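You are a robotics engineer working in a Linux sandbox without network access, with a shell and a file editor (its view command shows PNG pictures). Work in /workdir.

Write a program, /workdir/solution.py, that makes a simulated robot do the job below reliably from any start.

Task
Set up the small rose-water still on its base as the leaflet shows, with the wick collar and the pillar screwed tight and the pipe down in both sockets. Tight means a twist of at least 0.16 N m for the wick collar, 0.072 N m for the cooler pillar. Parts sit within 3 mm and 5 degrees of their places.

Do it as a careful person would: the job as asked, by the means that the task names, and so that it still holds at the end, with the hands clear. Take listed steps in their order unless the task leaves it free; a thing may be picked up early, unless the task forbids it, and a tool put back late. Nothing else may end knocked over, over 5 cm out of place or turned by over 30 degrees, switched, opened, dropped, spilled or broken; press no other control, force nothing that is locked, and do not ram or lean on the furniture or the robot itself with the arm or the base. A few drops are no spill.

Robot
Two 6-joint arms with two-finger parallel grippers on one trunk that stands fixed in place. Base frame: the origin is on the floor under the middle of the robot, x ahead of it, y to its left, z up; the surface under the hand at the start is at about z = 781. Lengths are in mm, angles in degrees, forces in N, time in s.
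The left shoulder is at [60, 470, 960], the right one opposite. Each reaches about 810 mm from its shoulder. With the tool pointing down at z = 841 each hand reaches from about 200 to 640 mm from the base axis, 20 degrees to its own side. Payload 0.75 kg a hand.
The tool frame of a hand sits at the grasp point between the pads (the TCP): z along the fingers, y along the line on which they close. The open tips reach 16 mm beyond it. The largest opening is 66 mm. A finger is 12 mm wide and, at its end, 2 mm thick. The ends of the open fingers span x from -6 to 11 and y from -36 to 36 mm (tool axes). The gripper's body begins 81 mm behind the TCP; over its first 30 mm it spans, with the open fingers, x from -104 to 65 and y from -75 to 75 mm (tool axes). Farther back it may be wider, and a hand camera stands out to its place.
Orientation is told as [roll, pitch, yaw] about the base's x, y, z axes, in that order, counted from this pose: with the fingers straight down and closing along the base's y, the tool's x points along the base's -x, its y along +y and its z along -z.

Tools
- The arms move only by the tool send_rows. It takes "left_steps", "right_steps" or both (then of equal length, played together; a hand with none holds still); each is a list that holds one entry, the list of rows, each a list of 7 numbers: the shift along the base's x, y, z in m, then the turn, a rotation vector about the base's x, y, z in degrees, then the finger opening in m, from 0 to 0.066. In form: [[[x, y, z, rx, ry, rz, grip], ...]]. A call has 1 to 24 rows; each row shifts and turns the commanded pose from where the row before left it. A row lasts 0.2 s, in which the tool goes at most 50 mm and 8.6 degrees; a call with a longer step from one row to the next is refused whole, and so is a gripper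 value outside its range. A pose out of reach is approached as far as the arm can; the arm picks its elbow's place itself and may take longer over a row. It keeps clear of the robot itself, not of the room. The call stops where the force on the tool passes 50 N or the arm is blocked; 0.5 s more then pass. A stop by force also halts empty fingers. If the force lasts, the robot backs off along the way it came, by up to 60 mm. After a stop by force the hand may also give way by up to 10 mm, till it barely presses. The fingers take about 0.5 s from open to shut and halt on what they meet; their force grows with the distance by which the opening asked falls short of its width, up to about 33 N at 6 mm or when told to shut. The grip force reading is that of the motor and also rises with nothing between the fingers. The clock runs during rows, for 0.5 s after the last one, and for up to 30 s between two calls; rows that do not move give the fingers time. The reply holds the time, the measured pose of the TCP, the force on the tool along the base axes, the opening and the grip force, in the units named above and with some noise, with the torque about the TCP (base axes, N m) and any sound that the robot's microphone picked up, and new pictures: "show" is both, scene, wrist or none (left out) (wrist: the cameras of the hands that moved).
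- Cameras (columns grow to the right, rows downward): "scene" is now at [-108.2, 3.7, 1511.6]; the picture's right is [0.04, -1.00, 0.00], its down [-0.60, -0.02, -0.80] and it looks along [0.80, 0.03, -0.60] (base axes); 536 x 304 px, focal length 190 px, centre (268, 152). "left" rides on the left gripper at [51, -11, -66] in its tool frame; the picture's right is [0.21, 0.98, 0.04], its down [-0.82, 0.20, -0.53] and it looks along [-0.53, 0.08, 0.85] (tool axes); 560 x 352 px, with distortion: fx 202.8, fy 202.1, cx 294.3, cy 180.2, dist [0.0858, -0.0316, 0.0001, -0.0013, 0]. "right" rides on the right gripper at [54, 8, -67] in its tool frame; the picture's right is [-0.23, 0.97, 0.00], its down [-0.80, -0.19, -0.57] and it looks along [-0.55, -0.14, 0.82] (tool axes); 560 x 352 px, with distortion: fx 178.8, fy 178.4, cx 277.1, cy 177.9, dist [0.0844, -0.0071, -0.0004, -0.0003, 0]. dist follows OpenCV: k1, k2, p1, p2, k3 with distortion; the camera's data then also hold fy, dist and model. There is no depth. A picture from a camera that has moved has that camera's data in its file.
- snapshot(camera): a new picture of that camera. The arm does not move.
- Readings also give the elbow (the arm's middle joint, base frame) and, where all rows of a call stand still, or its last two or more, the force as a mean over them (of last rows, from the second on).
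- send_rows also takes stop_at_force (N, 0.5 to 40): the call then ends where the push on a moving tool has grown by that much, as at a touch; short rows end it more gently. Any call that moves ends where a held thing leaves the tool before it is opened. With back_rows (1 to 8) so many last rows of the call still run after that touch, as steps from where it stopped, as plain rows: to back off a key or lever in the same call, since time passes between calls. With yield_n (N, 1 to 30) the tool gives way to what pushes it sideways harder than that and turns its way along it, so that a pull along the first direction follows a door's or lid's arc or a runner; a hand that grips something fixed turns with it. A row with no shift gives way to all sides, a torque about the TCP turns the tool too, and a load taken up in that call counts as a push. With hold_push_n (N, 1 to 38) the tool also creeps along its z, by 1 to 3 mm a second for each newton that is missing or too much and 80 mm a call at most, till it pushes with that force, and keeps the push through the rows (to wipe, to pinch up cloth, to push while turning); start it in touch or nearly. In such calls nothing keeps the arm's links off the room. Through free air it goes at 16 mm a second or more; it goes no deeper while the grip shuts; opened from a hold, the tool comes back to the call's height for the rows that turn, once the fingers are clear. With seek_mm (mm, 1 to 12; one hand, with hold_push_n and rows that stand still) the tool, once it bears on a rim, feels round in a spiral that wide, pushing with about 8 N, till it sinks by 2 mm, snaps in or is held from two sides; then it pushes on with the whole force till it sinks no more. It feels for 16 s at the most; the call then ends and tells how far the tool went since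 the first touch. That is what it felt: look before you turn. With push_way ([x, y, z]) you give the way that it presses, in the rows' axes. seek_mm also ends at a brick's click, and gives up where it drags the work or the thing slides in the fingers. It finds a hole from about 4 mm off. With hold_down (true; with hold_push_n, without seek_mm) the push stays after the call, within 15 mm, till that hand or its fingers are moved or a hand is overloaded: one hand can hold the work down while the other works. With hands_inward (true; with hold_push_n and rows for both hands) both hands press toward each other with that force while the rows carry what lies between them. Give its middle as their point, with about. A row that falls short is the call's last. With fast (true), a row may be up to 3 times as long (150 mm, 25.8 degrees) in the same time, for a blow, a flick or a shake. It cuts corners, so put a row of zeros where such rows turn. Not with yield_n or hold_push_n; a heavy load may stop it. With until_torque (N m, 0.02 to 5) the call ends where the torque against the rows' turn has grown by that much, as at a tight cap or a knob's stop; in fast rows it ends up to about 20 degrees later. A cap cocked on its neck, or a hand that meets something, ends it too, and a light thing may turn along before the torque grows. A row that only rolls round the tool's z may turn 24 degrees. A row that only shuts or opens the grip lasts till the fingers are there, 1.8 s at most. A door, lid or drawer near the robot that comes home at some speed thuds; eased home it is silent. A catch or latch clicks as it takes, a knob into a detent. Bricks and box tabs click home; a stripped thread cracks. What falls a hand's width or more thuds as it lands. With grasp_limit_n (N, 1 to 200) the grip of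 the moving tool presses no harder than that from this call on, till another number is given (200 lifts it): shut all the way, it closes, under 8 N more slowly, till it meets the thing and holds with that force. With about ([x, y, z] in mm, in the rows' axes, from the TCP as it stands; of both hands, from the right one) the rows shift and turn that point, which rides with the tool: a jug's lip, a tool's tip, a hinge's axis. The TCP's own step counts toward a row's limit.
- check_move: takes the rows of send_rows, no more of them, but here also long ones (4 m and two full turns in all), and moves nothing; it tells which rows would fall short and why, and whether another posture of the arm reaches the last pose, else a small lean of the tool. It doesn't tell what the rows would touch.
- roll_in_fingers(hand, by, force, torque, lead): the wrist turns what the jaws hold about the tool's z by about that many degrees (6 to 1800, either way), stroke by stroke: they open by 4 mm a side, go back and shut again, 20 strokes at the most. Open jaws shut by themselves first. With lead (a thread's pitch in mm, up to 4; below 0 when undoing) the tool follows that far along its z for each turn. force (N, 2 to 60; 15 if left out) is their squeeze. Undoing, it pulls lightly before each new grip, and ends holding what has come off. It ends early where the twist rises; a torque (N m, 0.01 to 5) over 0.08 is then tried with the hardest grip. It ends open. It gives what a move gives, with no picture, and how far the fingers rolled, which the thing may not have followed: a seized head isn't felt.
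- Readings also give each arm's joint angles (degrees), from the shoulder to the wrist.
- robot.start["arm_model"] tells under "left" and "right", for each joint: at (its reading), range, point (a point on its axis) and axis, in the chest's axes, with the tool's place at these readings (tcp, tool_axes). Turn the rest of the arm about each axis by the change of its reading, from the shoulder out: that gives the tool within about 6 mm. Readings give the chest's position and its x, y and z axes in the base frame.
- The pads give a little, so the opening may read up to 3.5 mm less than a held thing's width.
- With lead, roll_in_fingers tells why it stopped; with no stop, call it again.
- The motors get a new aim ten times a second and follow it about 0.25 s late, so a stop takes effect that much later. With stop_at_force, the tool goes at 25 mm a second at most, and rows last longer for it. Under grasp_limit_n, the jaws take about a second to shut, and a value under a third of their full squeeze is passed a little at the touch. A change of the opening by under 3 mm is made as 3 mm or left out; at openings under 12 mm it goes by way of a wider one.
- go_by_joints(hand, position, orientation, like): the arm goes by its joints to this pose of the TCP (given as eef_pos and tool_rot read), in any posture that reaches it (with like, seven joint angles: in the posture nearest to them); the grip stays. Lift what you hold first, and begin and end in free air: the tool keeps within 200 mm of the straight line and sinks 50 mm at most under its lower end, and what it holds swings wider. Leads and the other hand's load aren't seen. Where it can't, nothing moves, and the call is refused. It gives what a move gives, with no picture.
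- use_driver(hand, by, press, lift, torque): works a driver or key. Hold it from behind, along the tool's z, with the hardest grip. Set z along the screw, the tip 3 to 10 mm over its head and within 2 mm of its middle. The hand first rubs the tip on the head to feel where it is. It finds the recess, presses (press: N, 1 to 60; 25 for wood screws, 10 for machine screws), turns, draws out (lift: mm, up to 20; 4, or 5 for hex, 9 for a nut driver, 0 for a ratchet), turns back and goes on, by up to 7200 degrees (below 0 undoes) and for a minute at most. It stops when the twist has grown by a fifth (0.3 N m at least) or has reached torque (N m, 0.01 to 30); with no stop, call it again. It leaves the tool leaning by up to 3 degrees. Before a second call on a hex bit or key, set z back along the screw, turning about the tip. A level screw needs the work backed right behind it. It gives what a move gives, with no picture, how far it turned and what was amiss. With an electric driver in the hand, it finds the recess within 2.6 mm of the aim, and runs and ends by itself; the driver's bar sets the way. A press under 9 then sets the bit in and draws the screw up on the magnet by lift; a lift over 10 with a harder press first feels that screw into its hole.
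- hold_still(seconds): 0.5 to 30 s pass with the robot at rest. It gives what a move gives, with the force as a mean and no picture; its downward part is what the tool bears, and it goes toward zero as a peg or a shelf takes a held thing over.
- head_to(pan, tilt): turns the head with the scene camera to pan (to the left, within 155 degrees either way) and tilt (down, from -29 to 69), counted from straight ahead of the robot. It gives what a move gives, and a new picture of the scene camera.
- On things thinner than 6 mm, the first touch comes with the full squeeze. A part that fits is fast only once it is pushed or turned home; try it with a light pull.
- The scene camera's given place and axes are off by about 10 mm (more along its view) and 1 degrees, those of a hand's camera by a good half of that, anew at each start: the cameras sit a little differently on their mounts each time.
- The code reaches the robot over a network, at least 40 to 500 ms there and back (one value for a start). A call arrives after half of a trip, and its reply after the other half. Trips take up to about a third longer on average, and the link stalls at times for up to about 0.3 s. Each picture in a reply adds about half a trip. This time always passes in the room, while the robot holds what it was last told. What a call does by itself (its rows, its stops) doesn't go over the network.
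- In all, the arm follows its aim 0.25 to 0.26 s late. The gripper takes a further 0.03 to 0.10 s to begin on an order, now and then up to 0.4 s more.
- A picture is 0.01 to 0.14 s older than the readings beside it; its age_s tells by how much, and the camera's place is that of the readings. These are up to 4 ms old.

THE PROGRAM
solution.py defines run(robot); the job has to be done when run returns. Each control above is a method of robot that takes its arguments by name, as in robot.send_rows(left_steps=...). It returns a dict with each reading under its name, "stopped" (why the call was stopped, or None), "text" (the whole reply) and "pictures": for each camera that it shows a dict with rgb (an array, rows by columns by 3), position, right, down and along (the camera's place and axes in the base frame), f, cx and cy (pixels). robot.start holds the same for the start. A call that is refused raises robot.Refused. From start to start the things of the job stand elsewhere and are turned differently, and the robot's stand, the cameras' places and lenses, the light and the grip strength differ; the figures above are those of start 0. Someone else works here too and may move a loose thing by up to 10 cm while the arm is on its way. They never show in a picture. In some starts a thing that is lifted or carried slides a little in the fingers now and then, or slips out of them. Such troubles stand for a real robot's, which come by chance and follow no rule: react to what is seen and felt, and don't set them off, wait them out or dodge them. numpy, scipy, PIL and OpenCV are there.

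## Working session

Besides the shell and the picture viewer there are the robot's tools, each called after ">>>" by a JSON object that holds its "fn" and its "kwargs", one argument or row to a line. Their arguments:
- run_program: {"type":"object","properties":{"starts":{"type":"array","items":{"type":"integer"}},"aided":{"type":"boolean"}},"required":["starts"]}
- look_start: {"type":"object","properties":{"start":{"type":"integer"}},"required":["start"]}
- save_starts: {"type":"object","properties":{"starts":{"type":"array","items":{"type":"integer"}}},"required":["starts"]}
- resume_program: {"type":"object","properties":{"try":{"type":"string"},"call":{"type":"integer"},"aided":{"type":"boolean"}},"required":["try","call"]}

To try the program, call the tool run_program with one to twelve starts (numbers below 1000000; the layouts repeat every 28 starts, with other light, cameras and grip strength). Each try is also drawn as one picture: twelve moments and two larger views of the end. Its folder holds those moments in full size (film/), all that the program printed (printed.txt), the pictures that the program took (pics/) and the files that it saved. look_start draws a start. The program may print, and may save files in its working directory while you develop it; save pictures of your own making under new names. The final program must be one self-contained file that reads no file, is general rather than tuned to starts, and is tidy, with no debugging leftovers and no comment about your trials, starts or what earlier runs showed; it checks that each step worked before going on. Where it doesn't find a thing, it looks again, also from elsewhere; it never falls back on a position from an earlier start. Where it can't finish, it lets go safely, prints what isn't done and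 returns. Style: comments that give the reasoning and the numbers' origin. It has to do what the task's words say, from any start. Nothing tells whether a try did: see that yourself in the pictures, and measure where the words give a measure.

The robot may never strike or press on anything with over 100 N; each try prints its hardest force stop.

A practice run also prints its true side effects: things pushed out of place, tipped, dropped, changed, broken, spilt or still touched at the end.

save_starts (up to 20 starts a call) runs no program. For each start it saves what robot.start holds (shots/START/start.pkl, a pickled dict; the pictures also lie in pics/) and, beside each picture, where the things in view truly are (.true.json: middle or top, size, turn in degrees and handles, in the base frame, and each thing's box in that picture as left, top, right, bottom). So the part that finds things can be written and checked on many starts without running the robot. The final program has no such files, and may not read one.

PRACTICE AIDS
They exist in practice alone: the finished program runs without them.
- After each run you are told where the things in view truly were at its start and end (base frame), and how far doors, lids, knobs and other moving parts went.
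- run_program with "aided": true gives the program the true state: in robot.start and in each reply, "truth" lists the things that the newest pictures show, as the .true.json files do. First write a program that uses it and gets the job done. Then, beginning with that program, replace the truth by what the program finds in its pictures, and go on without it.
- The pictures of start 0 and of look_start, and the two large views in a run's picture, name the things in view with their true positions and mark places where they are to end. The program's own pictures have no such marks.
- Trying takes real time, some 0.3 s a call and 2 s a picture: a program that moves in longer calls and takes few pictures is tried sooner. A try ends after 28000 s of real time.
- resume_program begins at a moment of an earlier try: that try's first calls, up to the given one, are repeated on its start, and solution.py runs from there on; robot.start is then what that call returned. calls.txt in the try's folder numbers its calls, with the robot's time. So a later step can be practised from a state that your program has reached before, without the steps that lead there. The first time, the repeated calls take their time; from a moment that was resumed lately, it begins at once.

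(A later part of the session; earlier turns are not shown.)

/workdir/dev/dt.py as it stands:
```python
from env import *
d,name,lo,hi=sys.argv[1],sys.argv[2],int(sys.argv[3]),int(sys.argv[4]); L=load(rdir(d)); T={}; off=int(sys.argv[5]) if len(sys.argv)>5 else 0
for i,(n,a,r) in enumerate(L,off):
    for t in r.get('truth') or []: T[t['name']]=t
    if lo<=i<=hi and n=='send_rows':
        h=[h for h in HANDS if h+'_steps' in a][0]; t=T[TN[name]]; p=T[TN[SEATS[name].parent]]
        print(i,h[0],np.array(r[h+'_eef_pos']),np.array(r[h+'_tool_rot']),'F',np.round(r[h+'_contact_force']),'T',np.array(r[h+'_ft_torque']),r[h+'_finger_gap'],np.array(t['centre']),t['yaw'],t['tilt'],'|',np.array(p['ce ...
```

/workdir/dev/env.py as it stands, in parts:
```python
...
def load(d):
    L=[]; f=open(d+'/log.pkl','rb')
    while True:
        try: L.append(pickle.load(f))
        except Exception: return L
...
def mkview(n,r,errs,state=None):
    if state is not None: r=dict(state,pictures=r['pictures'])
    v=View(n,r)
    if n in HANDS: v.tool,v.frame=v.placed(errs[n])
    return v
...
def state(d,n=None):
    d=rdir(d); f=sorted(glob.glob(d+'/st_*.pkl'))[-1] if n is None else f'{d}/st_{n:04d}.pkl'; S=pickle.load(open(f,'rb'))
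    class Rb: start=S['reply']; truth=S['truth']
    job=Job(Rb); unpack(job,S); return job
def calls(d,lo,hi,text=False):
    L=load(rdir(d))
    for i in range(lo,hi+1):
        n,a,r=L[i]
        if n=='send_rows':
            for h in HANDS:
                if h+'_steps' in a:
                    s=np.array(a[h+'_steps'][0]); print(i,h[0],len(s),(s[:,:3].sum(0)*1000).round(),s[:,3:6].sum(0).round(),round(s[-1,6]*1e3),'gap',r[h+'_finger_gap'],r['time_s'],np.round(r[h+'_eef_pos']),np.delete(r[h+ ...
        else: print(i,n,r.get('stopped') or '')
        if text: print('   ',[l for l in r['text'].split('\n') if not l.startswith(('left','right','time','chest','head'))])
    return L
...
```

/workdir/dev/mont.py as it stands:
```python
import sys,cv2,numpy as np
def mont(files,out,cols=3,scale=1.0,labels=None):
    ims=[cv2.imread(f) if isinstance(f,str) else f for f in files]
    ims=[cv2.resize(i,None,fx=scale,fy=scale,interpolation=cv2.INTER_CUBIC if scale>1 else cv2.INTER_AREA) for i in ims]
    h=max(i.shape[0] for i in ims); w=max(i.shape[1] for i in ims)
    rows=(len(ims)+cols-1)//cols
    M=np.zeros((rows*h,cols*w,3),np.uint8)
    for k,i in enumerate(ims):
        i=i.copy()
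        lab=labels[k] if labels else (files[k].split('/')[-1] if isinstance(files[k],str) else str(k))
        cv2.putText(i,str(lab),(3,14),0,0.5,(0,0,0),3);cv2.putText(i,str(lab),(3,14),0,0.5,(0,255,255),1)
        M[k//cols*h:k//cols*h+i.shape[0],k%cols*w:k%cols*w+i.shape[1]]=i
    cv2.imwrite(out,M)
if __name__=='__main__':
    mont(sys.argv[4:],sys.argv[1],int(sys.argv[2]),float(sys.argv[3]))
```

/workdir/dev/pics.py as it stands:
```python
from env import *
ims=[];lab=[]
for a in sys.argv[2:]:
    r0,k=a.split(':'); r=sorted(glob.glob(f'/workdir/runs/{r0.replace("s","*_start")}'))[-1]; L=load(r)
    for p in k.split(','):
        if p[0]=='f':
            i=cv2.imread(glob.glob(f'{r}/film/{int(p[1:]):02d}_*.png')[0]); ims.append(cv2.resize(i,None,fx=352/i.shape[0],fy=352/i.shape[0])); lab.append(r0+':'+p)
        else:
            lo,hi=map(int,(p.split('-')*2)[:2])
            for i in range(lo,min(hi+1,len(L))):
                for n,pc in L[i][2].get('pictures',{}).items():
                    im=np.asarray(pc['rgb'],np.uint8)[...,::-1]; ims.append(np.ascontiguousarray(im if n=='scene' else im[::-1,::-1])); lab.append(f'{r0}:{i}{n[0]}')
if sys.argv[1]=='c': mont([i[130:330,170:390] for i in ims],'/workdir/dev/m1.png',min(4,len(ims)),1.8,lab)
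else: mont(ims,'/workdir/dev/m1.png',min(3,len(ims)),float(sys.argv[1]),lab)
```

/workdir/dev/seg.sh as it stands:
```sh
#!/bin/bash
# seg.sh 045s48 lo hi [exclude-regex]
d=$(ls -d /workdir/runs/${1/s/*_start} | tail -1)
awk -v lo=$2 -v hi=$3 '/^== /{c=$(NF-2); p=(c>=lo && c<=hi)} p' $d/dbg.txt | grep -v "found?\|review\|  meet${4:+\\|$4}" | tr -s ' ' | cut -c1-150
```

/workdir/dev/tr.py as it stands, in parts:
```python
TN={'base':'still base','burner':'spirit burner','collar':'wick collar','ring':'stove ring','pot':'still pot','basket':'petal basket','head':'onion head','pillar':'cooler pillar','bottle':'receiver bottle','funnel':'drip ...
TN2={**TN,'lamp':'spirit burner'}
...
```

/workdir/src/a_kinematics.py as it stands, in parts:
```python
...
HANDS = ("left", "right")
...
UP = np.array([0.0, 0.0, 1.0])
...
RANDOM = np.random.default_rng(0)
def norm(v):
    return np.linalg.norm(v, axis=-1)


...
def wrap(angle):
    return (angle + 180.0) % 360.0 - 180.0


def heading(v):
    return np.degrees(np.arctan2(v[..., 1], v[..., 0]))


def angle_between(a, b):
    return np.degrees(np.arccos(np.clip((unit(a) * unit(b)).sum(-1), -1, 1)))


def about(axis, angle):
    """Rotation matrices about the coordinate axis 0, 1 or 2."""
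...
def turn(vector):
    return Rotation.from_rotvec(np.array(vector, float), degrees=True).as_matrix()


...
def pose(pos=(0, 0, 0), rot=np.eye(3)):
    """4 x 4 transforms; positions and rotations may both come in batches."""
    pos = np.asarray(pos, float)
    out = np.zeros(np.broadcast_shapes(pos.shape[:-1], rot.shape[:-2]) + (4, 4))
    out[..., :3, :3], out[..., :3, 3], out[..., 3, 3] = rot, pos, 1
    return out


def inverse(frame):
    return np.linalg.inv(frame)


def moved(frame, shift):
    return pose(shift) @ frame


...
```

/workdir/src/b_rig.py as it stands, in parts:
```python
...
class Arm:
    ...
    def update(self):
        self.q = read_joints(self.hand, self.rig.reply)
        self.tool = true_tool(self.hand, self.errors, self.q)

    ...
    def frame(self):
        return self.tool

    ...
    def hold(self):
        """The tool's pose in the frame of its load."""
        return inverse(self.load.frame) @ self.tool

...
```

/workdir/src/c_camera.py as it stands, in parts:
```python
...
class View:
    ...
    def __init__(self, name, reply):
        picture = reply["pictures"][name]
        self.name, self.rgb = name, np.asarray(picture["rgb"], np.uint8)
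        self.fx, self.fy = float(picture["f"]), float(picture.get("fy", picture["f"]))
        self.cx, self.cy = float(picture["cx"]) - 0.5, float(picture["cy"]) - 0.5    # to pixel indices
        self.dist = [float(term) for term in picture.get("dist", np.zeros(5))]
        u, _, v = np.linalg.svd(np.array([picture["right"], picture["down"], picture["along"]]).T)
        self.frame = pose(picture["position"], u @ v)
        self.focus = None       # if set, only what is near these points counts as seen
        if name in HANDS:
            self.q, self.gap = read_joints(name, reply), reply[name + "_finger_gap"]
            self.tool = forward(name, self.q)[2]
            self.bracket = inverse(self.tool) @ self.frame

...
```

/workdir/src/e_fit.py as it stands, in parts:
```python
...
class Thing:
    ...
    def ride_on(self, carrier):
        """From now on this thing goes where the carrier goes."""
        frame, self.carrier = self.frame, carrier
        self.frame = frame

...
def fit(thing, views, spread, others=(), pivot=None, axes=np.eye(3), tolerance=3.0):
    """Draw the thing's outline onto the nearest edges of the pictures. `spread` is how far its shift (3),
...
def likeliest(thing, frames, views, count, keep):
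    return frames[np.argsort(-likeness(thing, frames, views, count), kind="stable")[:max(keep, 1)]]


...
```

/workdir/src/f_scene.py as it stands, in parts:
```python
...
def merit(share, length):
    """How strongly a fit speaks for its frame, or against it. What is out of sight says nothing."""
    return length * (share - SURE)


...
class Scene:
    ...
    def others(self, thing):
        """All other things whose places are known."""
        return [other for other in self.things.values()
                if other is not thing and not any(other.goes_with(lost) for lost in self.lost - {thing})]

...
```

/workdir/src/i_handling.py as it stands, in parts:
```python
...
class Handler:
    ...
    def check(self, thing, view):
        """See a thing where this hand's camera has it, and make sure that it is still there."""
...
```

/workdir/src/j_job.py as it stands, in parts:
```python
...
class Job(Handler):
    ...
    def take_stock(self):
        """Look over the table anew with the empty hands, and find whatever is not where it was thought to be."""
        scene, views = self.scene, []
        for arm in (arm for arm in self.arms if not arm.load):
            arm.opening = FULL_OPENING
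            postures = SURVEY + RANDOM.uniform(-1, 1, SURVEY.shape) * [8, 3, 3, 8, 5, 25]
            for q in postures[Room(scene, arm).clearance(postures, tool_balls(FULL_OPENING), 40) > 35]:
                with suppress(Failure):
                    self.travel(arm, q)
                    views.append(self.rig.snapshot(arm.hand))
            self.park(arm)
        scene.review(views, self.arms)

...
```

```bash
cd /workdir; dev/seg.sh 045s80 957 1100 "check base" | head -70; cd dev; python3 dt.py 045s80 pipe 960 1013 | cut -c1-120 | awk 'NR%2==0' | head -30; python3 pics.py 0.9 045s80:995-1013,1039-1048
```

```text
== seat pipe call 957 t 1797.3
pipe 38.2 [('left', 18, 67), ('right', 18, 51)]
 check pipe 0.61 546 [-0.4 -0.9 0.2 0. -0. 0.1]
 check pipe 0.62 483 [-0. -0.2 -0.1 0. 0. -0. ]
 approach [-0.6 0.2 -0.7 0.3 0.2 -0.2] [-0.5, -0.8, 3.7]
 grip 17.9 17.7 32.9
 inhand pipe 0.64 294 [ 0.3 -0.1 0.3 -0.1 0. -0.1]
 inhand pipe 0.54 288 [-0.3 -0. 0.4 0.4 -0.2 0.3]
 check pipe 0.64 402 [ 0.9 -0.4 0.2 0.2 0.1 0.3]
 check pipe 0.57 392 [ 0.2 -0.2 0. -0.1 -0.2 -0.2]
 approach [ 1.1 -0.9 -3.1 -0.3 0.1 -0.1] [4.4, 4.0, 4.7]
 grip 17.6 17.7 32.8
 inhand pipe 0.58 189 [-11.3 0.1 7.7 -0.7 -8.6 -0.3]
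 inhand pipe 0.49 193 [-0.1 0.1 0.1 -0.1 -0.6 -0.3]
 trials [129, 5, 42]
 ends 22 -34
 sight 0.46 [ 6.4 -3.7 -1. -6.4 -5. -3.4]
 vantage [ 0. -0. 0.] 1.0 1.0
 inhand pipe 0.4 204 [-0.2 -0. 0.1 -0.1 -0.8 -0.2]
 bearer head [ 0.1 0.3 -0. 0. 0. 0. ]
 bearer drum [0. 0. 0. 0. 0. 0.]
 inhand pipe 0.6 198 [-10.5 0.9 3. -0.3 -8.9 -0.2]
 bearer head [-0.1 0.3 -0. -0. 0. 0. ]
 bearer drum [-0. -0. 0. 0. -0. -0.]
 inhand pipe 0.66 198 [ 0.6 -0. 0. -0.1 0.8 0. ]
 bearer head [0.1 0.3 0. 0. 0. 0. ]
 bearer drum [ 0. -0. 0. -0. -0. 0.]
 whole 0.23 572
FAIL pipe it is not clear how the pipe lies in the fingers 1013
== recover pipe call 1013 t 1938.9
 inhand pipe 0.56 192 [0.2 0. 0.1 0.1 0.2 0.1]
== seat pipe call 1039 t 1990.7
pipe 0.5 [('right', 18, 52)]
 inhand pipe 0.56 200 [ 0.5 -0. -0.2 -0.2 0.2 -0.3]
 trials [-14, -16, -83]
 ends -18 -48
 sight 0.29 [ 0.4 0.9 -0.4 0. -0.9 0.4]
FAIL pipe it is not clear how the pipe lies in the fingers 1048
== recover pipe call 1048 t 2030.3
 inhand pipe 0.55 197 [-0.3 -0. 0.1 -0. -0.3 0.1]
== seat pipe call 1073 t 2079.0
pipe 0.5 [('right', 18, 52)]
 inhand pipe 0.54 195 [0.1 0.1 0.3 0.2 0. 0.2]
 trials [66, -106, -111]
 ends 2 -29
 sight 0.36 [ 8. 0. -1.3 3. -1.6 -4.4]
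 vantage [ 0. -0. 0.] 1.0 1.0
 inhand pipe 0.39 191 [ 0.6 0.1 0. -0.1 -0. -0.3]
 bearer head [ 0.1 0.1 -0. -0. 0. 0. ]
 bearer drum [ 0. -0. 0. 0. 0. 0.]
 inhand pipe 0.51 190 [-0.4 0. 0.5 -0. -0.6 0. ]
 bearer head [ 0. 0.2 -0. 0. -0. 0. ]
 bearer drum [ 0. 0. 0. -0. -0. 0.]
 whole 0.28 1073
FAIL pipe it is not clear how the pipe lies in the fingers 1095
== recover pipe call 1095 t 2157.2
 inhand pipe 0.45 193 [ 0.1 0. 0.3 -0.1 0.1 -0. ]
pipe 62.0 [('right', 18, 50), ('left', 18, 80), ('right', 18, 50)]
 inhand pipe 0.63 195 [ 3. 0.1 -0.6 -0.3 1.7 -0.7]
 check pipe 0.58 395 [ 6.1 -6.9 2.6 -2.2 -2.8 -3.7]
 check pipe 0.56 386 [ 2.2 -0.2 0.5 1. -0.5 -1.1]
 approach [-0.6 -0.4 -1.2 -0.2 -0.4 -0.1] [9.4, -7.1, -4.5]
 grip 17.9 17.7 33.2
 inhand pipe 0.61 340 [ 0.4 0.3 1.5 0.1 -1.3 0.4]
 inhand pipe 0.76 301 [ 0.3 0.1 0.6 0.2 -2.5 -0.1]
 check pipe 0.81 464 [ 0. 0.1 0.1 1.1 0.7 -1.5]
 check pipe 0.81 399 [-0. -1.2 -0.1 0. 0.2 0.5]
 approach [ 3.2 -1.8 2.4 -0.2 0.1 -0.4] [16.1, 5.3, 8.1]
 grip 0.0 17.6 25.1
FAIL pipe the fingers have missed the pipe 1134
962 l [388.2 318.1 867.7] [-64.8 -18.1 140.3] F [-1.  1.  4.] T [-0.05  0.02  0.04] 31.4 [407. 351. 821.] 102.0 0 | [510
965 l [399.9 331.1 859. ] [-65.2 -18.1 140.6] F [ 0. -3.  4.] T [0.23 0.   0.26] 31.4 [407. 351. 821.] 102.0 0 | [510. -
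967 l [403.4 337.2 855.2] [-65.3 -18.3 140.7] F [-0. -1.  4.] T [ 0.2  -0.03  0.2 ] 31.4 [407. 351. 821.] 102.0 0 | [510
969 l [405.  337.6 890. ] [-64.8 -18.8 140.3] F [ 1. -1. -8.] T [-0.3   0.04 -0.21] 17.9 [407. 352. 855.] 102.0 1 | [510
972 l [ 437.   138.9 1091.3] [-71.7 -13.1 -27. ] F [-11.   5.  -4.] T [ 0.18  0.05 -0.32] 17.9 [ 433.  115. 1050.] -65.0
975 r [ 379.2  -36.5 1033.8] [-38.  -23.3 140.1] F [ -8. -10.  -2.] T [-0.21  0.13  0.13] 38.1 [391.  10. 972.] -65.0 7 
979 r [ 383.4   -2.9 1010. ] [-39.3 -23.6 141.5] F [ -8. -10.  -1.] T [-0.14  0.12  0.15] 32.0 [391.  10. 972.] -65.0 7 
981 r [ 385.2    7.1 1002.1] [-39.3 -23.7 141.6] F [ -7. -10.  -2.] T [-0.06  0.22  0.14] 32.0 [391.  10. 972.] -65.0 7 
983 r [387.9   9.2 999.1] [-39.5 -23.6 141.5] F [-3. -2.  1.] T [-0.03  0.09  0.07] 32.0 [391.  10. 972.] -65.0 7 | [510
985 r [387.    8.  995.9] [-39.  -23.5 141.1] F [4. 3. 6.] T [-0.05  0.21  0.08] 17.6 [390.  10. 971.] -66.0 7 | [510. -
987 l [ 397.4   32.2 1012.7] [-71.2 -12.3 -28.1] F [-8.  5.  0.] T [ 0.13 -0.06  0.01] 31.7 [390.  10. 970.] -66.0 7 | [
989 l [ 357.5  466.9 1130.7] [ -0.1 -15.9  -0.2] F [ 9. -0.  5.] T [-0.07 -0.12  0.  ] 31.7 [389.  10. 970.] -66.0 7 | [
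993 l [ 478.6   51.3 1101.7] [-31.8 -59.4 -37.5] F [-8.  5. -1.] T [ 0.14  0.13 -0.25] 31.7 [ 503.  -44. 1074.] -115.0 5
996 l [ 446.7  -29.5 1020.8] [-108.3   60.6   84.8] F [-8. 16.  2.] T [-0.06 -0.02  0.31] 31.7 [ 503.  -43. 1074.] -115.
999 l [ 358.3  466.9 1131. ] [  0.3 -16.   -0.4] F [7. 0. 6.] T [ 0.11  0.35 -0.01] 31.7 [ 503.  -43. 1074.] -115.0 5 | 
1002 r [ 498.2  -37.  1107.7] [-55.1 -16.2  96.9] F [-0.  0.  1.] T [-0.06  0.12 -0.1 ] 17.6 [ 507.  -40. 1066.] -113.0 
1005 r [ 499.6  -42.  1089. ] [-53.7 -11.4  89.8] F [-10. -15.  -7.] T [0.17 0.   0.16] 17.6 [ 507.  -49. 1043.] -119.0 
1009 l [375.2  94.3 858.5] [  -3.3    5.3 -117.5] F [-8. 11. -0.] T [-0.27 -0.15  0.04] 31.7 [ 507.  -49. 1044.] -119.0 
1012 l [ 402.4  376.1 1079.9] [ 27.4  24.2 -71.9] F [ 7. -6.  2.] T [0.16 0.04 0.11] 31.7 [ 507.  -49. 1044.] -119.0 9 |
```

View /workdir/dev/m1.png

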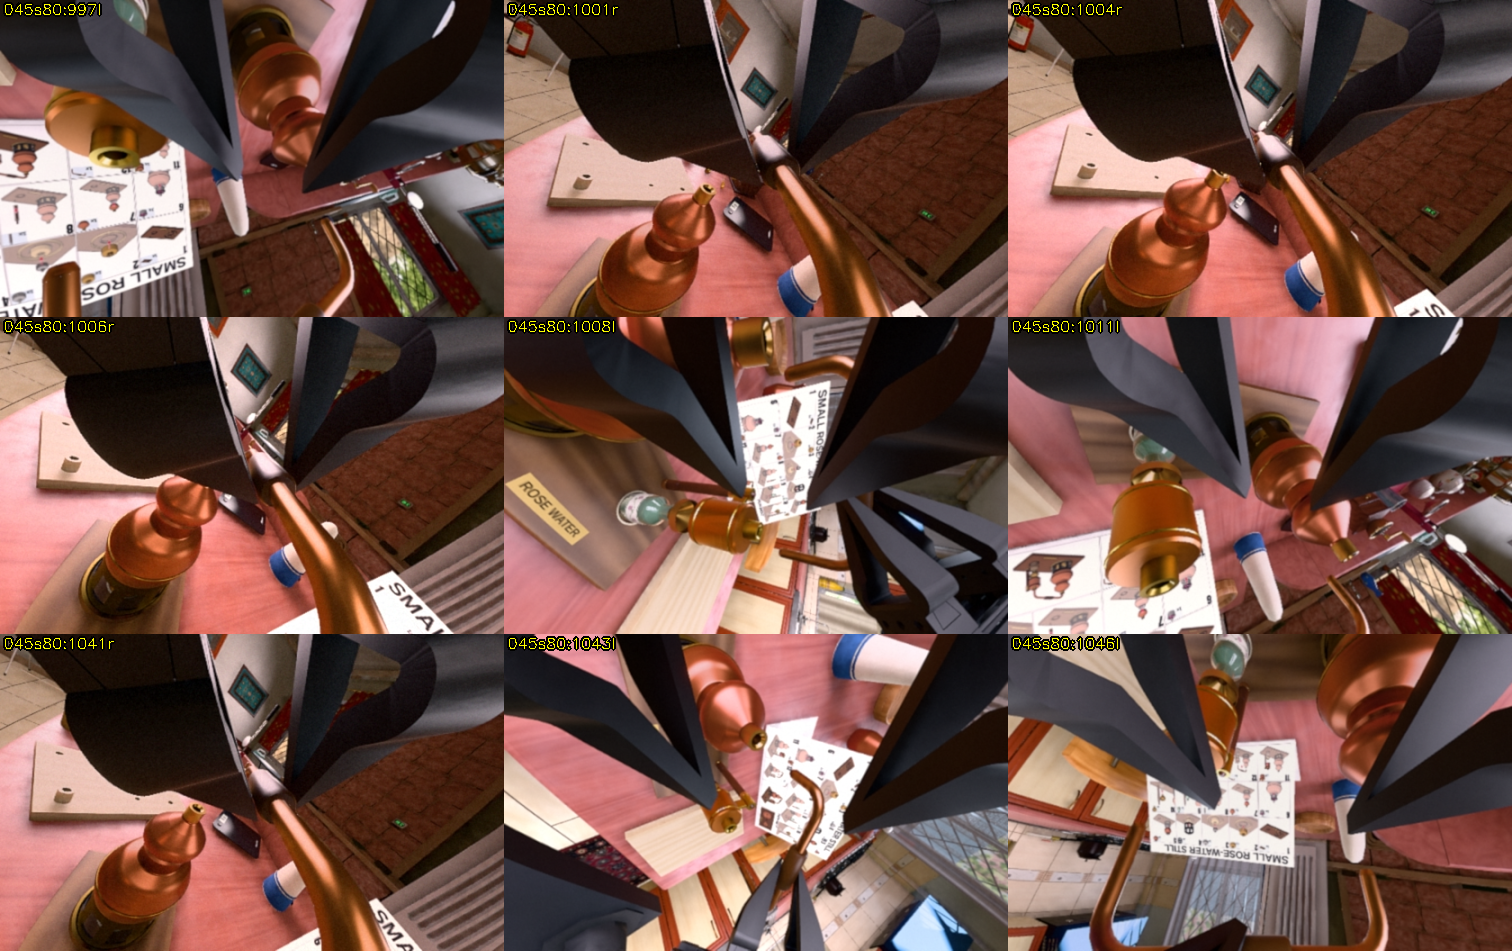

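```bash
cd /workdir; sed -n 1,75p src/c_camera.py; cat > dev/b1.py <<'EOF'
# collect cases: groups of other-hand views of a held pipe -> dev/cases.pkl
from env import *
def dbg(*a): pass
cases=[]
for d in sorted(glob.glob('/workdir/runs/04[1-5]_start*')):
    if not os.path.exists(d+'/dbg.txt'): continue
    marks=[l.split() for l in open(d+'/dbg.txt') if l.startswith('== seat pipe')]
    if not marks: continue
    name=os.path.basename(d).replace('_start','s'); c0=int(marks[0][-3]); job=state(name,c0); L=load(d); st={}; T={}; groups=[]
    for i,(n,a,r) in enumerate(L):
        st={**st,**r}
        for t in r.get('truth') or []: T[t['name']]=t
        if i<c0 or n!='snapshot': continue
        for k in r['pictures']:
            if k not in HANDS: continue
            h=[x for x in HANDS if x!=k][0]; p=np.array(st[h+'_eef_pos']); t=T[TN['pipe']]
            if 12<st[h+'_finger_gap']<20 and norm(p-t['centre'])<80 and 90<norm(np.array(st[k+'_eef_pos'])-t['centre'])<350 or (12<st[h+'_finger_gap']<20 and norm(p-t['centre'])<80 and norm(np.array(T['still base']['centre'][:2])-t['centre'][:2])<25):
                if not groups or norm(groups[-1]['p']-p)>1: groups.append(dict(run=name,c0=c0,hand=h,p=p,truth=dict(t),views=[],calls=[],st={k:v for k,v in st.items() if k not in('pictures','truth')}))
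                groups[-1]['views'].append((k,{k2:v for k2,v in st.items() if k2!='truth'})); groups[-1]['calls'].append(i)
    for g in groups:
        if len(g['views'])==2: cases.append(g)
    print(name,[g['calls'] for g in groups if len(g['views'])==2],flush=True); del L
pickle.dump(cases,open('/workdir/dev/cases.pkl','wb')); print(len(cases))
EOF
cd dev; time python3 b1.py | cut -c1-150 | tail -14; ls -la cases.pkl
```

```text
# ======================================================================================
# Pictures, and the calibration of both arms from them
# ======================================================================================

FINGER_HULLS = [
    np.array([[x, y, z] for x, ys, z in [(7.5, (-1, 3.5), 17), (16, (-1, 25), -30), (20, (-1, 25), -50)]
              for x in (-x, x) for y in ys]),
    np.array([[x, y, z] for x, ys, z in [(15, (0, 25), -22), (18, (0, 45), -32), (22, (0, 45), -90)]
              for x in (-x, x) for y in ys])]


class View:
    """One picture with its lens and the best known pose of its camera."""

    def __init__(self, name, reply):
        picture = reply["pictures"][name]
        self.name, self.rgb = name, np.asarray(picture["rgb"], np.uint8)
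        self.fx, self.fy = float(picture["f"]), float(picture.get("fy", picture["f"]))
        self.cx, self.cy = float(picture["cx"]) - 0.5, float(picture["cy"]) - 0.5    # to pixel indices
        self.dist = [float(term) for term in picture.get("dist", np.zeros(5))]
        u, _, v = np.linalg.svd(np.array([picture["right"], picture["down"], picture["along"]]).T)
        self.frame = pose(picture["position"], u @ v)
        self.focus = None       # if set, only what is near these points counts as seen
        if name in HANDS:
            self.q, self.gap = read_joints(name, reply), reply[name + "_finger_gap"]
            self.tool = forward(name, self.q)[2]
            self.bracket = inverse(self.tool) @ self.frame

    def placed(self, errors):
        """Poses of the tool and its camera on an arm with these errors."""
        tool = true_tool(self.name, errors, self.q)
        return tool, tool @ moved(self.bracket, errors[6:9]) @ pose(rot=turn(errors[9:12]))

    @property
    def eye(self):
        return self.frame[:3, 3]

    def lens(self, local):
        """Pixels of points in the camera's own frame; the lens law is cut off beyond the corners."""
        depth = np.maximum(local[..., 2], 1e-2)
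        x, y = local[..., 0] / depth, local[..., 1] / depth
        k1, k2, p1, p2, k3 = self.dist
        r2 = x * x + y * y
        inside = r2 < 3.6
        r2 = np.minimum(r2, 3.6)
        gain = 1 + r2 * (k1 + r2 * (k2 + r2 * k3)) + inside * 2 * (p1 * y + p2 * x)
        return np.stack([(x * gain + p2 * r2) * self.fx + self.cx, (y * gain + p1 * r2) * self.fy + self.cy], -1)

    def pixels(self, points):
        return self.lens((points - self.eye) @ self.frame[:3, :3])

    def cover(self, hulls):
        """Mask of the pixels that these convex bodies hide."""
        mask = np.zeros(self.rgb.shape[:2], np.uint8)
        for hull in hulls:
            # Points between the corners stand in for corners that lie behind the lens.
            share = np.linspace(0, 1, 12)[:, None, None, None]
            local = ((hull * share + hull[:, None] * (1 - share)).reshape(-1, 3) - self.eye) @ self.frame[:3, :3]
            local = local[local[:, 2] > 0.3 * norm(local)]
            if len(local) > 2:
                cv2.fillConvexPoly(mask, cv2.convexHull(np.rint(self.lens(local)).astype(np.int32)), 1)
        return mask

    @cached_property
    def free(self):
        return 1 - cv2.dilate(self.cover(self.fingers()), np.ones((3, 3)), borderType=cv2.BORDER_CONSTANT, borderValue=1)

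    def sees(self, points):
        ahead = unit(points - self.eye) @ self.frame[:3, 2] > 0.5
        if self.focus is not None:
            ahead &= norm(points[..., None, :] - self.focus).min(-1) < 42
        return ahead & (self.free[cells_of(self.free, self.pixels(points))] > 0)

    @cached_property
    def edges(self):
043s35 [[847, 849], [859, 863]]
043s37 [[974, 977], [987, 991]]
043s41 [[1027, 1030], [1039, 1042]]
043s44 [[1000, 1003], [1013, 1017]]
043s52 []
043s55 [[965, 968], [977, 981]]
045s42 [[938, 941], [951, 955]]
045s45 [[944, 946], [955, 957]]
045s49 [[948, 956]]
045s53 [[846, 849], [859, 863]]
045s60 [[933, 936], [946, 950], [1199, 1202]]
045s72 [[1074, 1077], [1087, 1091]]
045s80 [[994, 997], [1043, 1046], [1077, 1080], [1089, 1093], [1233, 1236], [1246, 1250]]
69
-rw-r--r-- 1 agent agent 81918164 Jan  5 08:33 cases.pkl
real	0m5.627s
user	0m3.862s
sys	0m1.900s
```

```bash
cd /workdir; cat dev/ed.py; cat > dev/b2.py <<'EOF'
from env import *
def dbg(*a): pass
cases=pickle.load(open('cases.pkl','rb'))
def setup(g):
    job=state(g['run'],g['c0']); job.rig.reply=g['st']; [a.update() for a in job.arms]; sc=job.scene
    arm=job.rig.arms[g['hand']]; pipe=sc.things['pipe']; base=sc.things['base']; t=g['truth']; sc.lost=set()
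    errs={a.hand:a.errors for a in job.arms}; views=[]
    dirs=about(2,np.arange(0,360,10))[:,:,0]
    fr=pose(t['centre'],turn(dirs*t['tilt'])@about(2,t['yaw']))@pose(-pipe.scale*pipe.shape.middle)
    pipe.frame=fr[0]; pipe.ride_on(arm); arm.load=pipe
    for k,st in g['views']:
        v=mkview(k,st,errs); b=base.frame
        with suppress(Failure): job.check(base,v)
        for w in views: w.frame=base.frame@inverse(b)@w.frame
        views.append(v)
    return job,arm,pipe,views,fr
if __name__=='__main__':
  refs=[]
  for g in cases:
    job,arm,pipe,views,fr=setup(g); best=None
    fr=moved(fr[:,None],RANDOM.uniform(-4,4,(60,3))).reshape(-1,4,4)
    for f in likeliest(pipe,fr,views,64,4):
        pipe.frame=f; r=fit(pipe,views,[3,3,3,3,3,3,0],job.scene.others(pipe))
        if best is None or merit(*r)>merit(*best[0]): best=r,pipe.frame
    pipe.frame=best[1]; t=g['truth']; refs.append(best)
    print(len(refs)-1,g['run'],g['calls'][0],round(best[0][0],2),round(best[0][1]),(pipe.middle-t['centre']).round(),'yaw',wrap(heading(pipe.frame[:3,0])-t['yaw']).round(1),'tilt',angle_between(pipe.frame[:3,2],UP).round(),t['tilt'],'axis',angle_between(arm.hold[:3,2],np.array([1.,0,0])).round(),flush=True)
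  pickle.dump(refs,open('refs.pkl','wb'))
EOF
cd dev; time python3 b2.py | tr -s ' '
```

```text
import glob
def sub(f,a,b,n=1):
    p=glob.glob(f'/workdir/src/{f}_*.py')[0]; s=open(p).read(); assert s.count(a)==n,(f,s.count(a),a[:70]); open(p,'w').write(s.replace(a,b))
def span(f,a,z,b):
    """replace from the start of a up to the start of z (z=None: to the end)"""
    p=glob.glob(f'/workdir/src/{f}_*.py')[0]; s=open(p).read(); assert s.count(a)==1,(f,s.count(a),a[:70]); i=s.index(a); j=len(s) if z is None else s.index(z,i+1); open(p,'w').write(s[:i]+b+s[j:])
 check base 0.66 1867 [-0.8 -0.5 0.4 -0.1 0.2 -0.1]
 check base 0.63 1367 [ 1.2 -0.5 -0.9 0.1 -0.1 -0. ]
0 041s11 1086 0.61 845 [ 4. -4. -3.] yaw 1.7 tilt 1.0 0 axis 114.0
 check base 0.72 2251 [-1.1 1.7 0.7 -0.2 -0.2 0.3]
 check base 0.65 798 [ 0.8 -0.2 -0.6 0. 0. 0.3]
1 041s12 974 0.72 553 [ 1. 4. -0.] yaw 0.1 tilt 0.0 1 axis 90.0
 check base 0.71 2674 [ 0.4 -2.9 -1. -0.5 0. -0.6]
 check base 0.7 2130 [ 0.4 0.3 0.8 -0. -0.1 0.5]
2 041s14 1112 0.58 899 [ 3. -2. 0.] yaw 1.8 tilt 2.0 1 axis 134.0
 check base 0.67 1774 [ 0. 0.2 -0.4 0. -0.1 -0.3]
 check base 0.6 1190 [ 0.2 1.3 -0.2 -0.2 0.1 0.3]
3 041s15 917 0.59 647 [ 1. -3. -1.] yaw 1.0 tilt 0.0 0 axis 124.0
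 check base 0.72 1917 [-0.1 0.1 -0.1 -0.2 -0.2 -0.2]
 check base 0.61 1478 [ 0.3 -0.2 -0.3 -0.1 0.1 -0.2]
4 041s15 942 0.65 547 [-1. -1. -2.] yaw -0.4 tilt 1.0 1 axis 122.0
 check base 0.69 3059 [ 0. -0.3 -0.6 0.1 -0.1 0.2]
 check base 0.64 2160 [-1.1 -0.8 1.3 -0.2 -0.1 0.3]
5 041s16 997 0.67 493 [-1. 4. 1.] yaw -0.2 tilt 2.0 2 axis 110.0
 check base 0.67 3317 [-0.7 0.7 0.2 0.2 -0.2 0.3]
 check base 0.63 3390 [ 0.5 -0.1 -0.1 0. -0.2 -0. ]
6 041s16 1017 0.56 783 [ 2. 4. -1.] yaw 1.4 tilt 5.0 5 axis 116.0
 check base 0.69 3117 [-0.8 0.8 0.5 0.1 -0.3 0.3]
 check base 0.65 2664 [ 0.2 -0.5 -0.3 0.1 -0. -0.1]
7 041s16 1038 0.6 498 [ 0. 1. -0.] yaw 0.7 tilt 1.0 2 axis 120.0
 check base 0.65 3303 [-0.5 0.7 0.4 -0.1 -0.5 0. ]
 check base 0.52 1365 [ 0.3 0.2 -0.7 -0. 0. 0.2]
8 041s16 1066 0.62 717 [-1. 2. -2.] yaw 0.8 tilt 2.0 2 axis 127.0
 check base 0.68 3030 [-1. 0.8 0.1 -0.1 -0. 0.2]
 check base 0.6 2119 [ 0.3 -1.6 0.7 0.2 -0.3 -0.1]
9 041s16 1086 0.43 603 [ 1. -0. 1.] yaw 0.6 tilt 2.0 3 axis 131.0
 check base 0.59 1983 [-0.6 0.3 1. -0.1 -0.3 -0.1]
 check base 0.59 1879 [ 0.7 0. -0.6 -0. 0. 0.1]
10 041s16 1154 0.65 803 [ 0. 3. -2.] yaw 0.6 tilt 1.0 1 axis 42.0
 check base 0.77 2943 [ 0.2 1.1 0.9 0.3 -0.2 0.3]
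 check base 0.67 1995 [-1.3 -0.8 0.1 0.1 0.1 0.2]
11 041s17 1142 0.37 609 [0. 3. 4.] yaw -0.5 tilt 1.0 1 axis 47.0
 check base 0.76 2066 [ 1.6 -0.8 0.5 -0.2 0.1 -0.9]
 check base 0.69 2618 [ 0.2 0.4 -0.2 0.1 0. 0.3]
12 041s20 924 0.68 698 [ 0. 2. -4.] yaw -0.1 tilt 3.0 3 axis 126.0
 check base 0.6 2450 [ 0.4 0.3 1. 0.1 -0.4 0.3]
 check base 0.66 3483 [-0.4 0.3 -0.3 0.2 0.2 -0. ]
13 041s21 1282 0.58 763 [-0. -1. 0.] yaw 0.4 tilt 0.0 1 axis 54.0
 check base 0.73 937 [-0.8 1.5 0.5 -0.1 -0.1 0.2]
 check base 0.55 1836 [ 0.8 -0.8 -0.6 0.3 0. -0.6]
14 041s21 1312 0.55 922 [-1. -2. -1.] yaw -0.5 tilt 2.0 1 axis 53.0
 check base 0.71 1860 [-0.4 -0.6 1.1 -0.2 0. 0.2]
 check base 0.62 2803 [-0.1 -0.6 -1.1 -0. 0.2 -0.2]
15 041s5 994 0.56 774 [ 3. 1. -2.] yaw 0.4 tilt 2.0 1 axis 140.0
 check base 0.6 2711 [ 0.2 0.7 0.8 -0.1 0.1 -0.5]
 check base 0.62 1250 [ 0.3 -1.3 0.2 -0.1 -0. 0.5]
16 041s6 875 0.64 638 [ 0. -2. 3.] yaw 0.1 tilt 1.0 0 axis 133.0
 check base 0.7 2691 [-0.1 0.6 0.6 0.1 0. 0.1]
 check base 0.67 1255 [ 1.3 -1.9 1.5 -0.1 -0. 0.1]
17 042s1 967 0.61 977 [ 5. -6. 3.] yaw -0.3 tilt 2.0 1 axis 115.0
 check base 0.67 2361 [-0.5 0.5 0.6 -0. 0.1 -0.1]
 check base 0.7 2612 [ 0.4 0.2 0.9 0. -0. 0.2]
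18 042s1 980 0.55 970 [ 4. -4. 2.] yaw 0.0 tilt 1.0 1 axis 115.0
 check base 0.73 1327 [-3.5 -1.7 0.4 0. -0.2 0. ]
 check base 0.52 2324 [-2.7 0.5 -1.1 0. 0. 1. ]
19 042s10 972 0.57 1040 [-1. 2. -0.] yaw 0.0 tilt 1.0 1 axis 40.0
 check base 0.67 2176 [-4.1 2.1 1.2 0.4 -0.5 0.4]
 check base 0.71 3433 [ 1.9 -4.6 -1.4 -0.3 0.1 0. ]
20 042s10 983 0.68 455 [2. 1. 0.] yaw 1.0 tilt 1.0 1 axis 39.0
 check base 0.57 491 [-1.4 -0.7 -2. -0. -0.1 0.7]
 check base 0.64 3079 [-5.4 1.8 0.7 0.2 -0.1 -0.2]
21 042s10 1101 0.74 782 [-2. 6. -1.] yaw 0.6 tilt 0.0 0 axis 81.0
 check base 0.58 2256 [-3. 2.7 -0.8 -0.3 0.1 0.9]
 check base 0.52 2012 [ 0.4 -1.2 0.4 -0.3 -0. 0.4]
22 042s10 1113 0.61 913 [1. 4. 1.] yaw 0.7 tilt 7.0 7 axis 80.0
 check base 0.77 1248 [-1.2 0.3 0.2 0. 0.1 -0. ]
 check base 0.64 2312 [ 0.1 0.7 -0.1 -0.2 -0.1 0.3]
23 042s16 1200 0.63 1339 [-0. 4. -2.] yaw -0.5 tilt 0.0 1 axis 80.0
 check base 0.75 2823 [-0.3 0.9 0.2 0.1 -0.3 0.1]
 check base 0.67 2917 [ 0.7 -1.3 0.2 -0.1 0.1 -0.3]
24 042s16 1214 0.62 1036 [ 0. 2. -0.] yaw -0.2 tilt 1.0 1 axis 80.0
 check base 0.64 1527 [ 0. -0.4 0.1 0.1 -0. 0.6]
 check base 0.62 1284 [-1.1 -0.1 0.7 -0.1 -0.1 -0.5]
25 042s19 896 0.59 945 [-1. -1. 0.] yaw -0.8 tilt 1.0 0 axis 115.0
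 check base 0.65 2171 [ 0.3 -0.5 1.2 0. -0.3 0.8]
 check base 0.75 2223 [-0.8 0.1 0.1 0. -0.1 -0.4]
26 042s19 908 0.69 663 [-0. -2. 1.] yaw -0.9 tilt 1.0 1 axis 115.0
 check base 0.75 2586 [-0.3 0.7 1. -0.1 -0.1 -0.2]
 check base 0.65 2232 [-0.3 -1. 1.1 0. -0.1 0.4]
27 042s2 1545 0.58 816 [4. 4. 1.] yaw 1.1 tilt 1.0 2 axis 43.0
 check base 0.74 3360 [-0.2 0.5 0.9 -0.1 -0.2 -0.2]
 check base 0.7 2150 [-0.4 0.8 -0. 0.1 -0. 0.2]
28 042s2 1557 0.58 867 [4. 4. 3.] yaw 0.2 tilt 3.0 3 axis 41.0
 check base 0.79 2176 [ 0.2 0.1 0. -0. 0.1 -0.1]
 check base 0.86 1339 [-0.1 0.3 0.7 0. 0. 0.1]
29 042s22 975 0.62 1200 [ 1. 0. -1.] yaw 0.2 tilt 1.0 2 axis 133.0
 check base 0.7 2224 [ 0.7 0.8 -0.1 0. -0. -0.1]
 check base 0.72 1872 [-0.1 -0.7 -0.2 -0. -0. 0.1]
30 042s22 987 0.66 978 [ 1. 0. -2.] yaw -0.3 tilt 2.0 1 axis 134.0
 check base 0.63 2075 [ 0.6 0.1 0.4 -0.1 -0.1 -0.1]
 check base 0.63 1410 [-0.3 -0.2 1.4 -0.2 -0.2 -0.3]
31 042s25 1084 0.54 908 [-2. -2. -0.] yaw -0.4 tilt 0.0 1 axis 130.0
 check base 0.67 2321 [ 0.7 -0.4 0.6 -0.3 -0.1 -0.3]
 check base 0.67 2597 [ 0.1 -0.7 -0.8 0.2 -0.2 0.3]
32 042s25 1096 0.65 859 [-2. -3. -1.] yaw -0.0 tilt 1.0 0 axis 130.0
 check base 0.67 2297 [ 0.5 1.5 0.2 -0.1 0. -0.2]
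 check base 0.51 763 [-0.4 -0.3 -0.8 0. -0. 0.2]
33 042s8 866 0.57 948 [-5. 1. 0.] yaw 0.0 tilt 1.0 1 axis 140.0
 check base 0.59 3445 [ 0.1 1.9 0.7 -0.1 -0. 0.2]
 check base 0.55 1351 [ 0.5 -0. 0.2 0.1 -0.1 0.3]
34 042s8 878 0.62 480 [-3. 2. 2.] yaw -0.2 tilt 1.0 1 axis 140.0
 check base 0.67 1857 [ 0.2 -0.7 -0.7 -0.2 0.3 -0.5]
 check base 0.71 2525 [-0.4 -1.4 -0.2 -0. -0.4 0.5]
35 043s28 906 0.4 751 [2. 0. 3.] yaw -0.4 tilt 2.0 3 axis 114.0
 check base 0.7 2999 [ 0.2 -0.2 0.2 -0. 0.2 -0.3]
 check base 0.59 969 [ 0.1 0.1 -0.2 0. 0. -0.6]
36 043s28 920 0.59 260 [-4. 1. 1.] yaw -1.5 tilt 2.0 3 axis 115.0
 check base 0.75 956 [-1.3 0.7 0.9 -0.1 -0. 0.7]
 check base 0.64 1839 [ 0.9 -0.3 -1.1 -0.1 -0. -0.5]
37 043s31 1331 0.61 1125 [-1. 1. 0.] yaw -0.1 tilt 0.0 1 axis 139.0
 check base 0.73 1649 [-0.4 0.9 0.4 -0.2 -0.1 0.2]
 check base 0.65 879 [-0.3 0. -0.4 0. 0.1 0.3]
38 043s31 1344 0.64 655 [ 1. -1. 1.] yaw -0.3 tilt 3.0 3 axis 139.0
 check base 0.78 1659 [-1. -0.7 -0.1 -0.4 -0. -0. ]
 check base 0.71 1526 [ 1. -0.8 -0.7 -0.1 -0.2 -0.2]
39 043s32 1014 0.63 1134 [ 2. -2. 2.] yaw -0.6 tilt 1.0 1 axis 140.0
 check base 0.72 2484 [-1. -0.8 0.5 -0.3 -0.1 0.1]
 check base 0.74 2939 [ 0.2 -0.7 -0.4 -0.2 0.1 -0.3]
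40 043s32 1027 0.67 793 [ 3. -1. 3.] yaw -0.8 tilt 2.0 1 axis 140.0
 check base 0.76 2376 [-0.1 0.3 0.8 -0.1 0.2 -0.1]
 check base 0.67 684 [ 0.1 -1.2 -1. 0. 0. -0.3]
41 043s35 847 0.61 1081 [ 5. -1. -1.] yaw 0.6 tilt 1.0 1 axis 124.0
 check base 0.73 1720 [-0.2 0.1 1. -0. 0.1 -0.3]
 check base 0.64 555 [ 1.2 -0. -0.3 -0. 0. 0.5]
42 043s35 859 0.87 435 [5. 0. 1.] yaw 1.0 tilt 1.0 1 axis 123.0
 check base 0.69 1732 [ 0.8 -0.2 0.1 0.1 0.1 0.2]
 check base 0.61 2179 [ 0.2 -0.3 -1.8 -0.1 -0.1 -0.3]
43 043s37 974 0.68 846 [-2. 1. -5.] yaw -0.0 tilt 1.0 1 axis 121.0
 check base 0.7 1515 [ 0.8 -0.7 -1.2 -0. -0.1 -0. ]
 check base 0.65 1748 [-0. -0.2 -0.2 0. -0.1 -0.1]
44 043s37 987 0.6 604 [-3. 0. -1.] yaw 0.8 tilt 2.0 2 axis 120.0
 check base 0.63 2325 [ 0.4 0.4 -0.5 -0.1 -0. -0.2]
 check base 0.64 1983 [-1.3 -1. 0.8 0. -0. 0.4]
45 043s41 1027 0.56 857 [-4. -1. 2.] yaw -2.0 tilt 1.0 1 axis 142.0
 check base 0.56 2259 [-0.3 0.2 -0.3 -0.2 0.1 -0.2]
 check base 0.57 1801 [ 0.9 -0.5 0.9 -0. 0. 0. ]
46 043s41 1039 0.46 450 [-5. 1. 3.] yaw 0.7 tilt 1.0 1 axis 141.0
 check base 0.62 760 [ 1.5 -0.3 0.4 -0. -0. -0.8]
 check base 0.84 656 [-1.9 0.4 1. 0. 0. 0.4]
47 043s44 1000 0.62 1089 [-2. 2. -1.] yaw 0.3 tilt 4.0 4 axis 69.0
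 check base 0.74 1413 [-0.3 0.6 1.1 0.1 0.1 -0.5]
 check base 0.68 1521 [ 1.3 -0.1 -0.9 0. 0. 0.1]
48 043s44 1013 0.75 490 [0. 3. 2.] yaw 0.6 tilt 1.0 1 axis 70.0
 check base 0.83 1338 [ 0.7 0.2 -0.1 0. -0. 0.2]
 check base 0.67 1433 [-0.1 0.3 -0.1 -0.1 -0. -0.1]
49 043s55 965 0.63 1159 [ 0. 1. -1.] yaw 0.3 tilt 1.0 1 axis 136.0
 check base 0.69 2508 [ 0.3 0.2 1. -0.1 -0.2 0.1]
 check base 0.64 1121 [ 0.9 0.6 -0.5 -0. 0.1 0.2]
50 043s55 977 0.64 462 [ 1. 1. -1.] yaw 0.3 tilt 0.0 1 axis 135.0
 check base 0.67 1195 [ 0.3 1.2 -0.4 -0.1 -0.1 -0.1]
 check base 0.69 485 [ 0.6 -0.2 -0. -0. -0.1 0.3]
51 045s42 938 0.5 994 [ 5. -3. 0.] yaw 1.7 tilt 1.0 1 axis 128.0
 check base 0.73 3127 [ 0.9 0.6 0.2 -0.1 -0.4 -0.3]
 check base 0.63 1707 [ 0.7 0.1 -0.7 -0.1 0.1 0.4]
52 045s42 951 0.48 470 [-4. -2. -3.] yaw 1.2 tilt 1.0 1 axis 128.0
 check base 0.61 2219 [ 1.8 0. 0. 0. 0. -0.2]
 check base 0.59 1725 [-0.7 -1. 0.3 -0.1 -0.2 0.5]
53 045s45 944 0.48 848 [ 3. -1. 2.] yaw -0.1 tilt 1.0 1 axis 45.0
 check base 0.65 2806 [ 2.1 1.3 0.8 0.1 -0.1 -0.4]
 check base 0.63 2968 [-0.1 -1.3 -0.9 -0.1 0. 0.2]
54 045s45 955 0.53 672 [-5. -4. 2.] yaw 0.1 tilt 1.0 0 axis 45.0
 check base 0.79 3281 [-1.1 0.1 0.4 -0.1 -0.1 0.1]
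 check base 0.71 2455 [-0.4 0.4 0.3 0.1 0. 0.2]
55 045s49 948 0.37 176 [ 3. -0. 1.] yaw -0.8 tilt 17.0 15 axis 13.0
 check base 0.67 1776 [-0. 1.5 -0.3 -0.1 -0.2 -0.6]
 check base 0.66 1376 [ 0.8 -0.4 -0.9 -0.1 -0. 0.2]
56 045s53 846 0.62 732 [-4. -2. -2.] yaw 0.1 tilt 3.0 1 axis 135.0
 check base 0.75 2632 [-0.2 1.1 -0.7 -0. -0.2 -0.2]
 check base 0.67 2042 [ 1.4 0.2 -0.6 -0.1 -0.1 -0.4]
57 045s53 859 0.81 370 [ 0. -5. -1.] yaw 0.6 tilt 3.0 3 axis 134.0
 check base 0.59 1393 [ 0.2 -1.5 0.1 -0.2 0. 0. ]
 check base 0.6 1342 [-0.7 0.1 -0.2 0. 0. -0.3]
58 045s60 933 0.58 1312 [ 1. -2. 2.] yaw -0.8 tilt 11.0 12 axis 145.0
 check base 0.68 1249 [-0.7 -0.6 0.4 -0.2 0. -0.2]
 check base 0.62 2552 [ 0.7 -1.4 0.3 -0.1 0.1 -0.1]
59 045s60 946 0.52 889 [ 3. -3. 1.] yaw -1.0 tilt 2.0 1 axis 145.0
 check base 0.61 1424 [-0.3 -1.5 0.4 0. 0.1 -0.2]
 check base 0.69 1617 [ 0.3 -0.3 -0.6 -0.1 -0.1 0.9]
60 045s60 1199 0.61 593 [ 2. -3. 1.] yaw 0.2 tilt 5.0 2 axis 53.0
 check base 0.54 1012 [-0.9 -0.5 0.5 0.1 -0. -0.4]
 check base 0.57 1767 [ 0.2 2.4 0.7 -0.1 -0.1 0.2]
61 045s72 1074 0.64 771 [-0. 2. -1.] yaw 0.6 tilt 3.0 1 axis 65.0
 check base 0.59 1810 [-0.5 1.9 1.7 -0.1 0. 0.1]
 check base 0.31 679 [ 1. 0.1 -1.6 -0. -0. -0.8]
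62 045s72 1087 0.74 294 [-1. 2. 1.] yaw 0.6 tilt 6.0 5 axis 64.0
 check base 0.6 880 [-0.9 1.5 0.4 -0.1 0.1 -0.3]
 check base 0.66 1716 [-0.8 -1.7 -1.2 0. -0.1 0.2]
63 045s80 994 0.6 782 [ 3. 4. -2.] yaw 0.1 tilt 6.0 5 axis 125.0
 check base 0.61 1253 [-0.6 1. -0.2 -0. 0.1 -0.3]
 check base 0.67 1839 [-0.8 -1.2 0.3 -0.1 0. 0.1]
64 045s80 1043 0.58 1126 [ 4. 4. -1.] yaw -0.5 tilt 10.0 9 axis 125.0
 check base 0.6 652 [-0.5 0.8 -0. -0.1 0. -0.5]
 check base 0.64 1607 [-1.8 -0.9 0.5 -0.1 0. 0.6]
65 045s80 1077 0.53 1242 [ 4. 4. -1.] yaw 0.2 tilt 9.0 8 axis 125.0
 check base 0.61 2001 [-1.2 0.7 0.5 -0.1 0. -0. ]
 check base 0.69 2604 [-0.8 -0.6 -0.8 0.1 -0.1 -0.1]
66 045s80 1089 0.5 1032 [ 3. 4. -2.] yaw -1.0 tilt 6.0 5 axis 124.0
 check base 0.68 1451 [-1.1 0.7 0.5 -0.2 0. -0.5]
 check base 0.64 1976 [0.2 0. 0.3 0.1 0.1 0.6]
67 045s80 1233 0.63 946 [ 4. 6. -1.] yaw 0.2 tilt 1.0 1 axis 141.0
 check base 0.71 3037 [-1.2 0.3 -0.3 -0.2 -0.1 -0.1]
 check base 0.67 2994 [0. 0.5 0.7 0.1 0.3 0.1]
68 045s80 1246 0.71 455 [3. 5. 5.] yaw -0.1 tilt 1.0 1 axis 141.0
real	0m42.490s
user	1m18.445s
sys	0m0.575s
```

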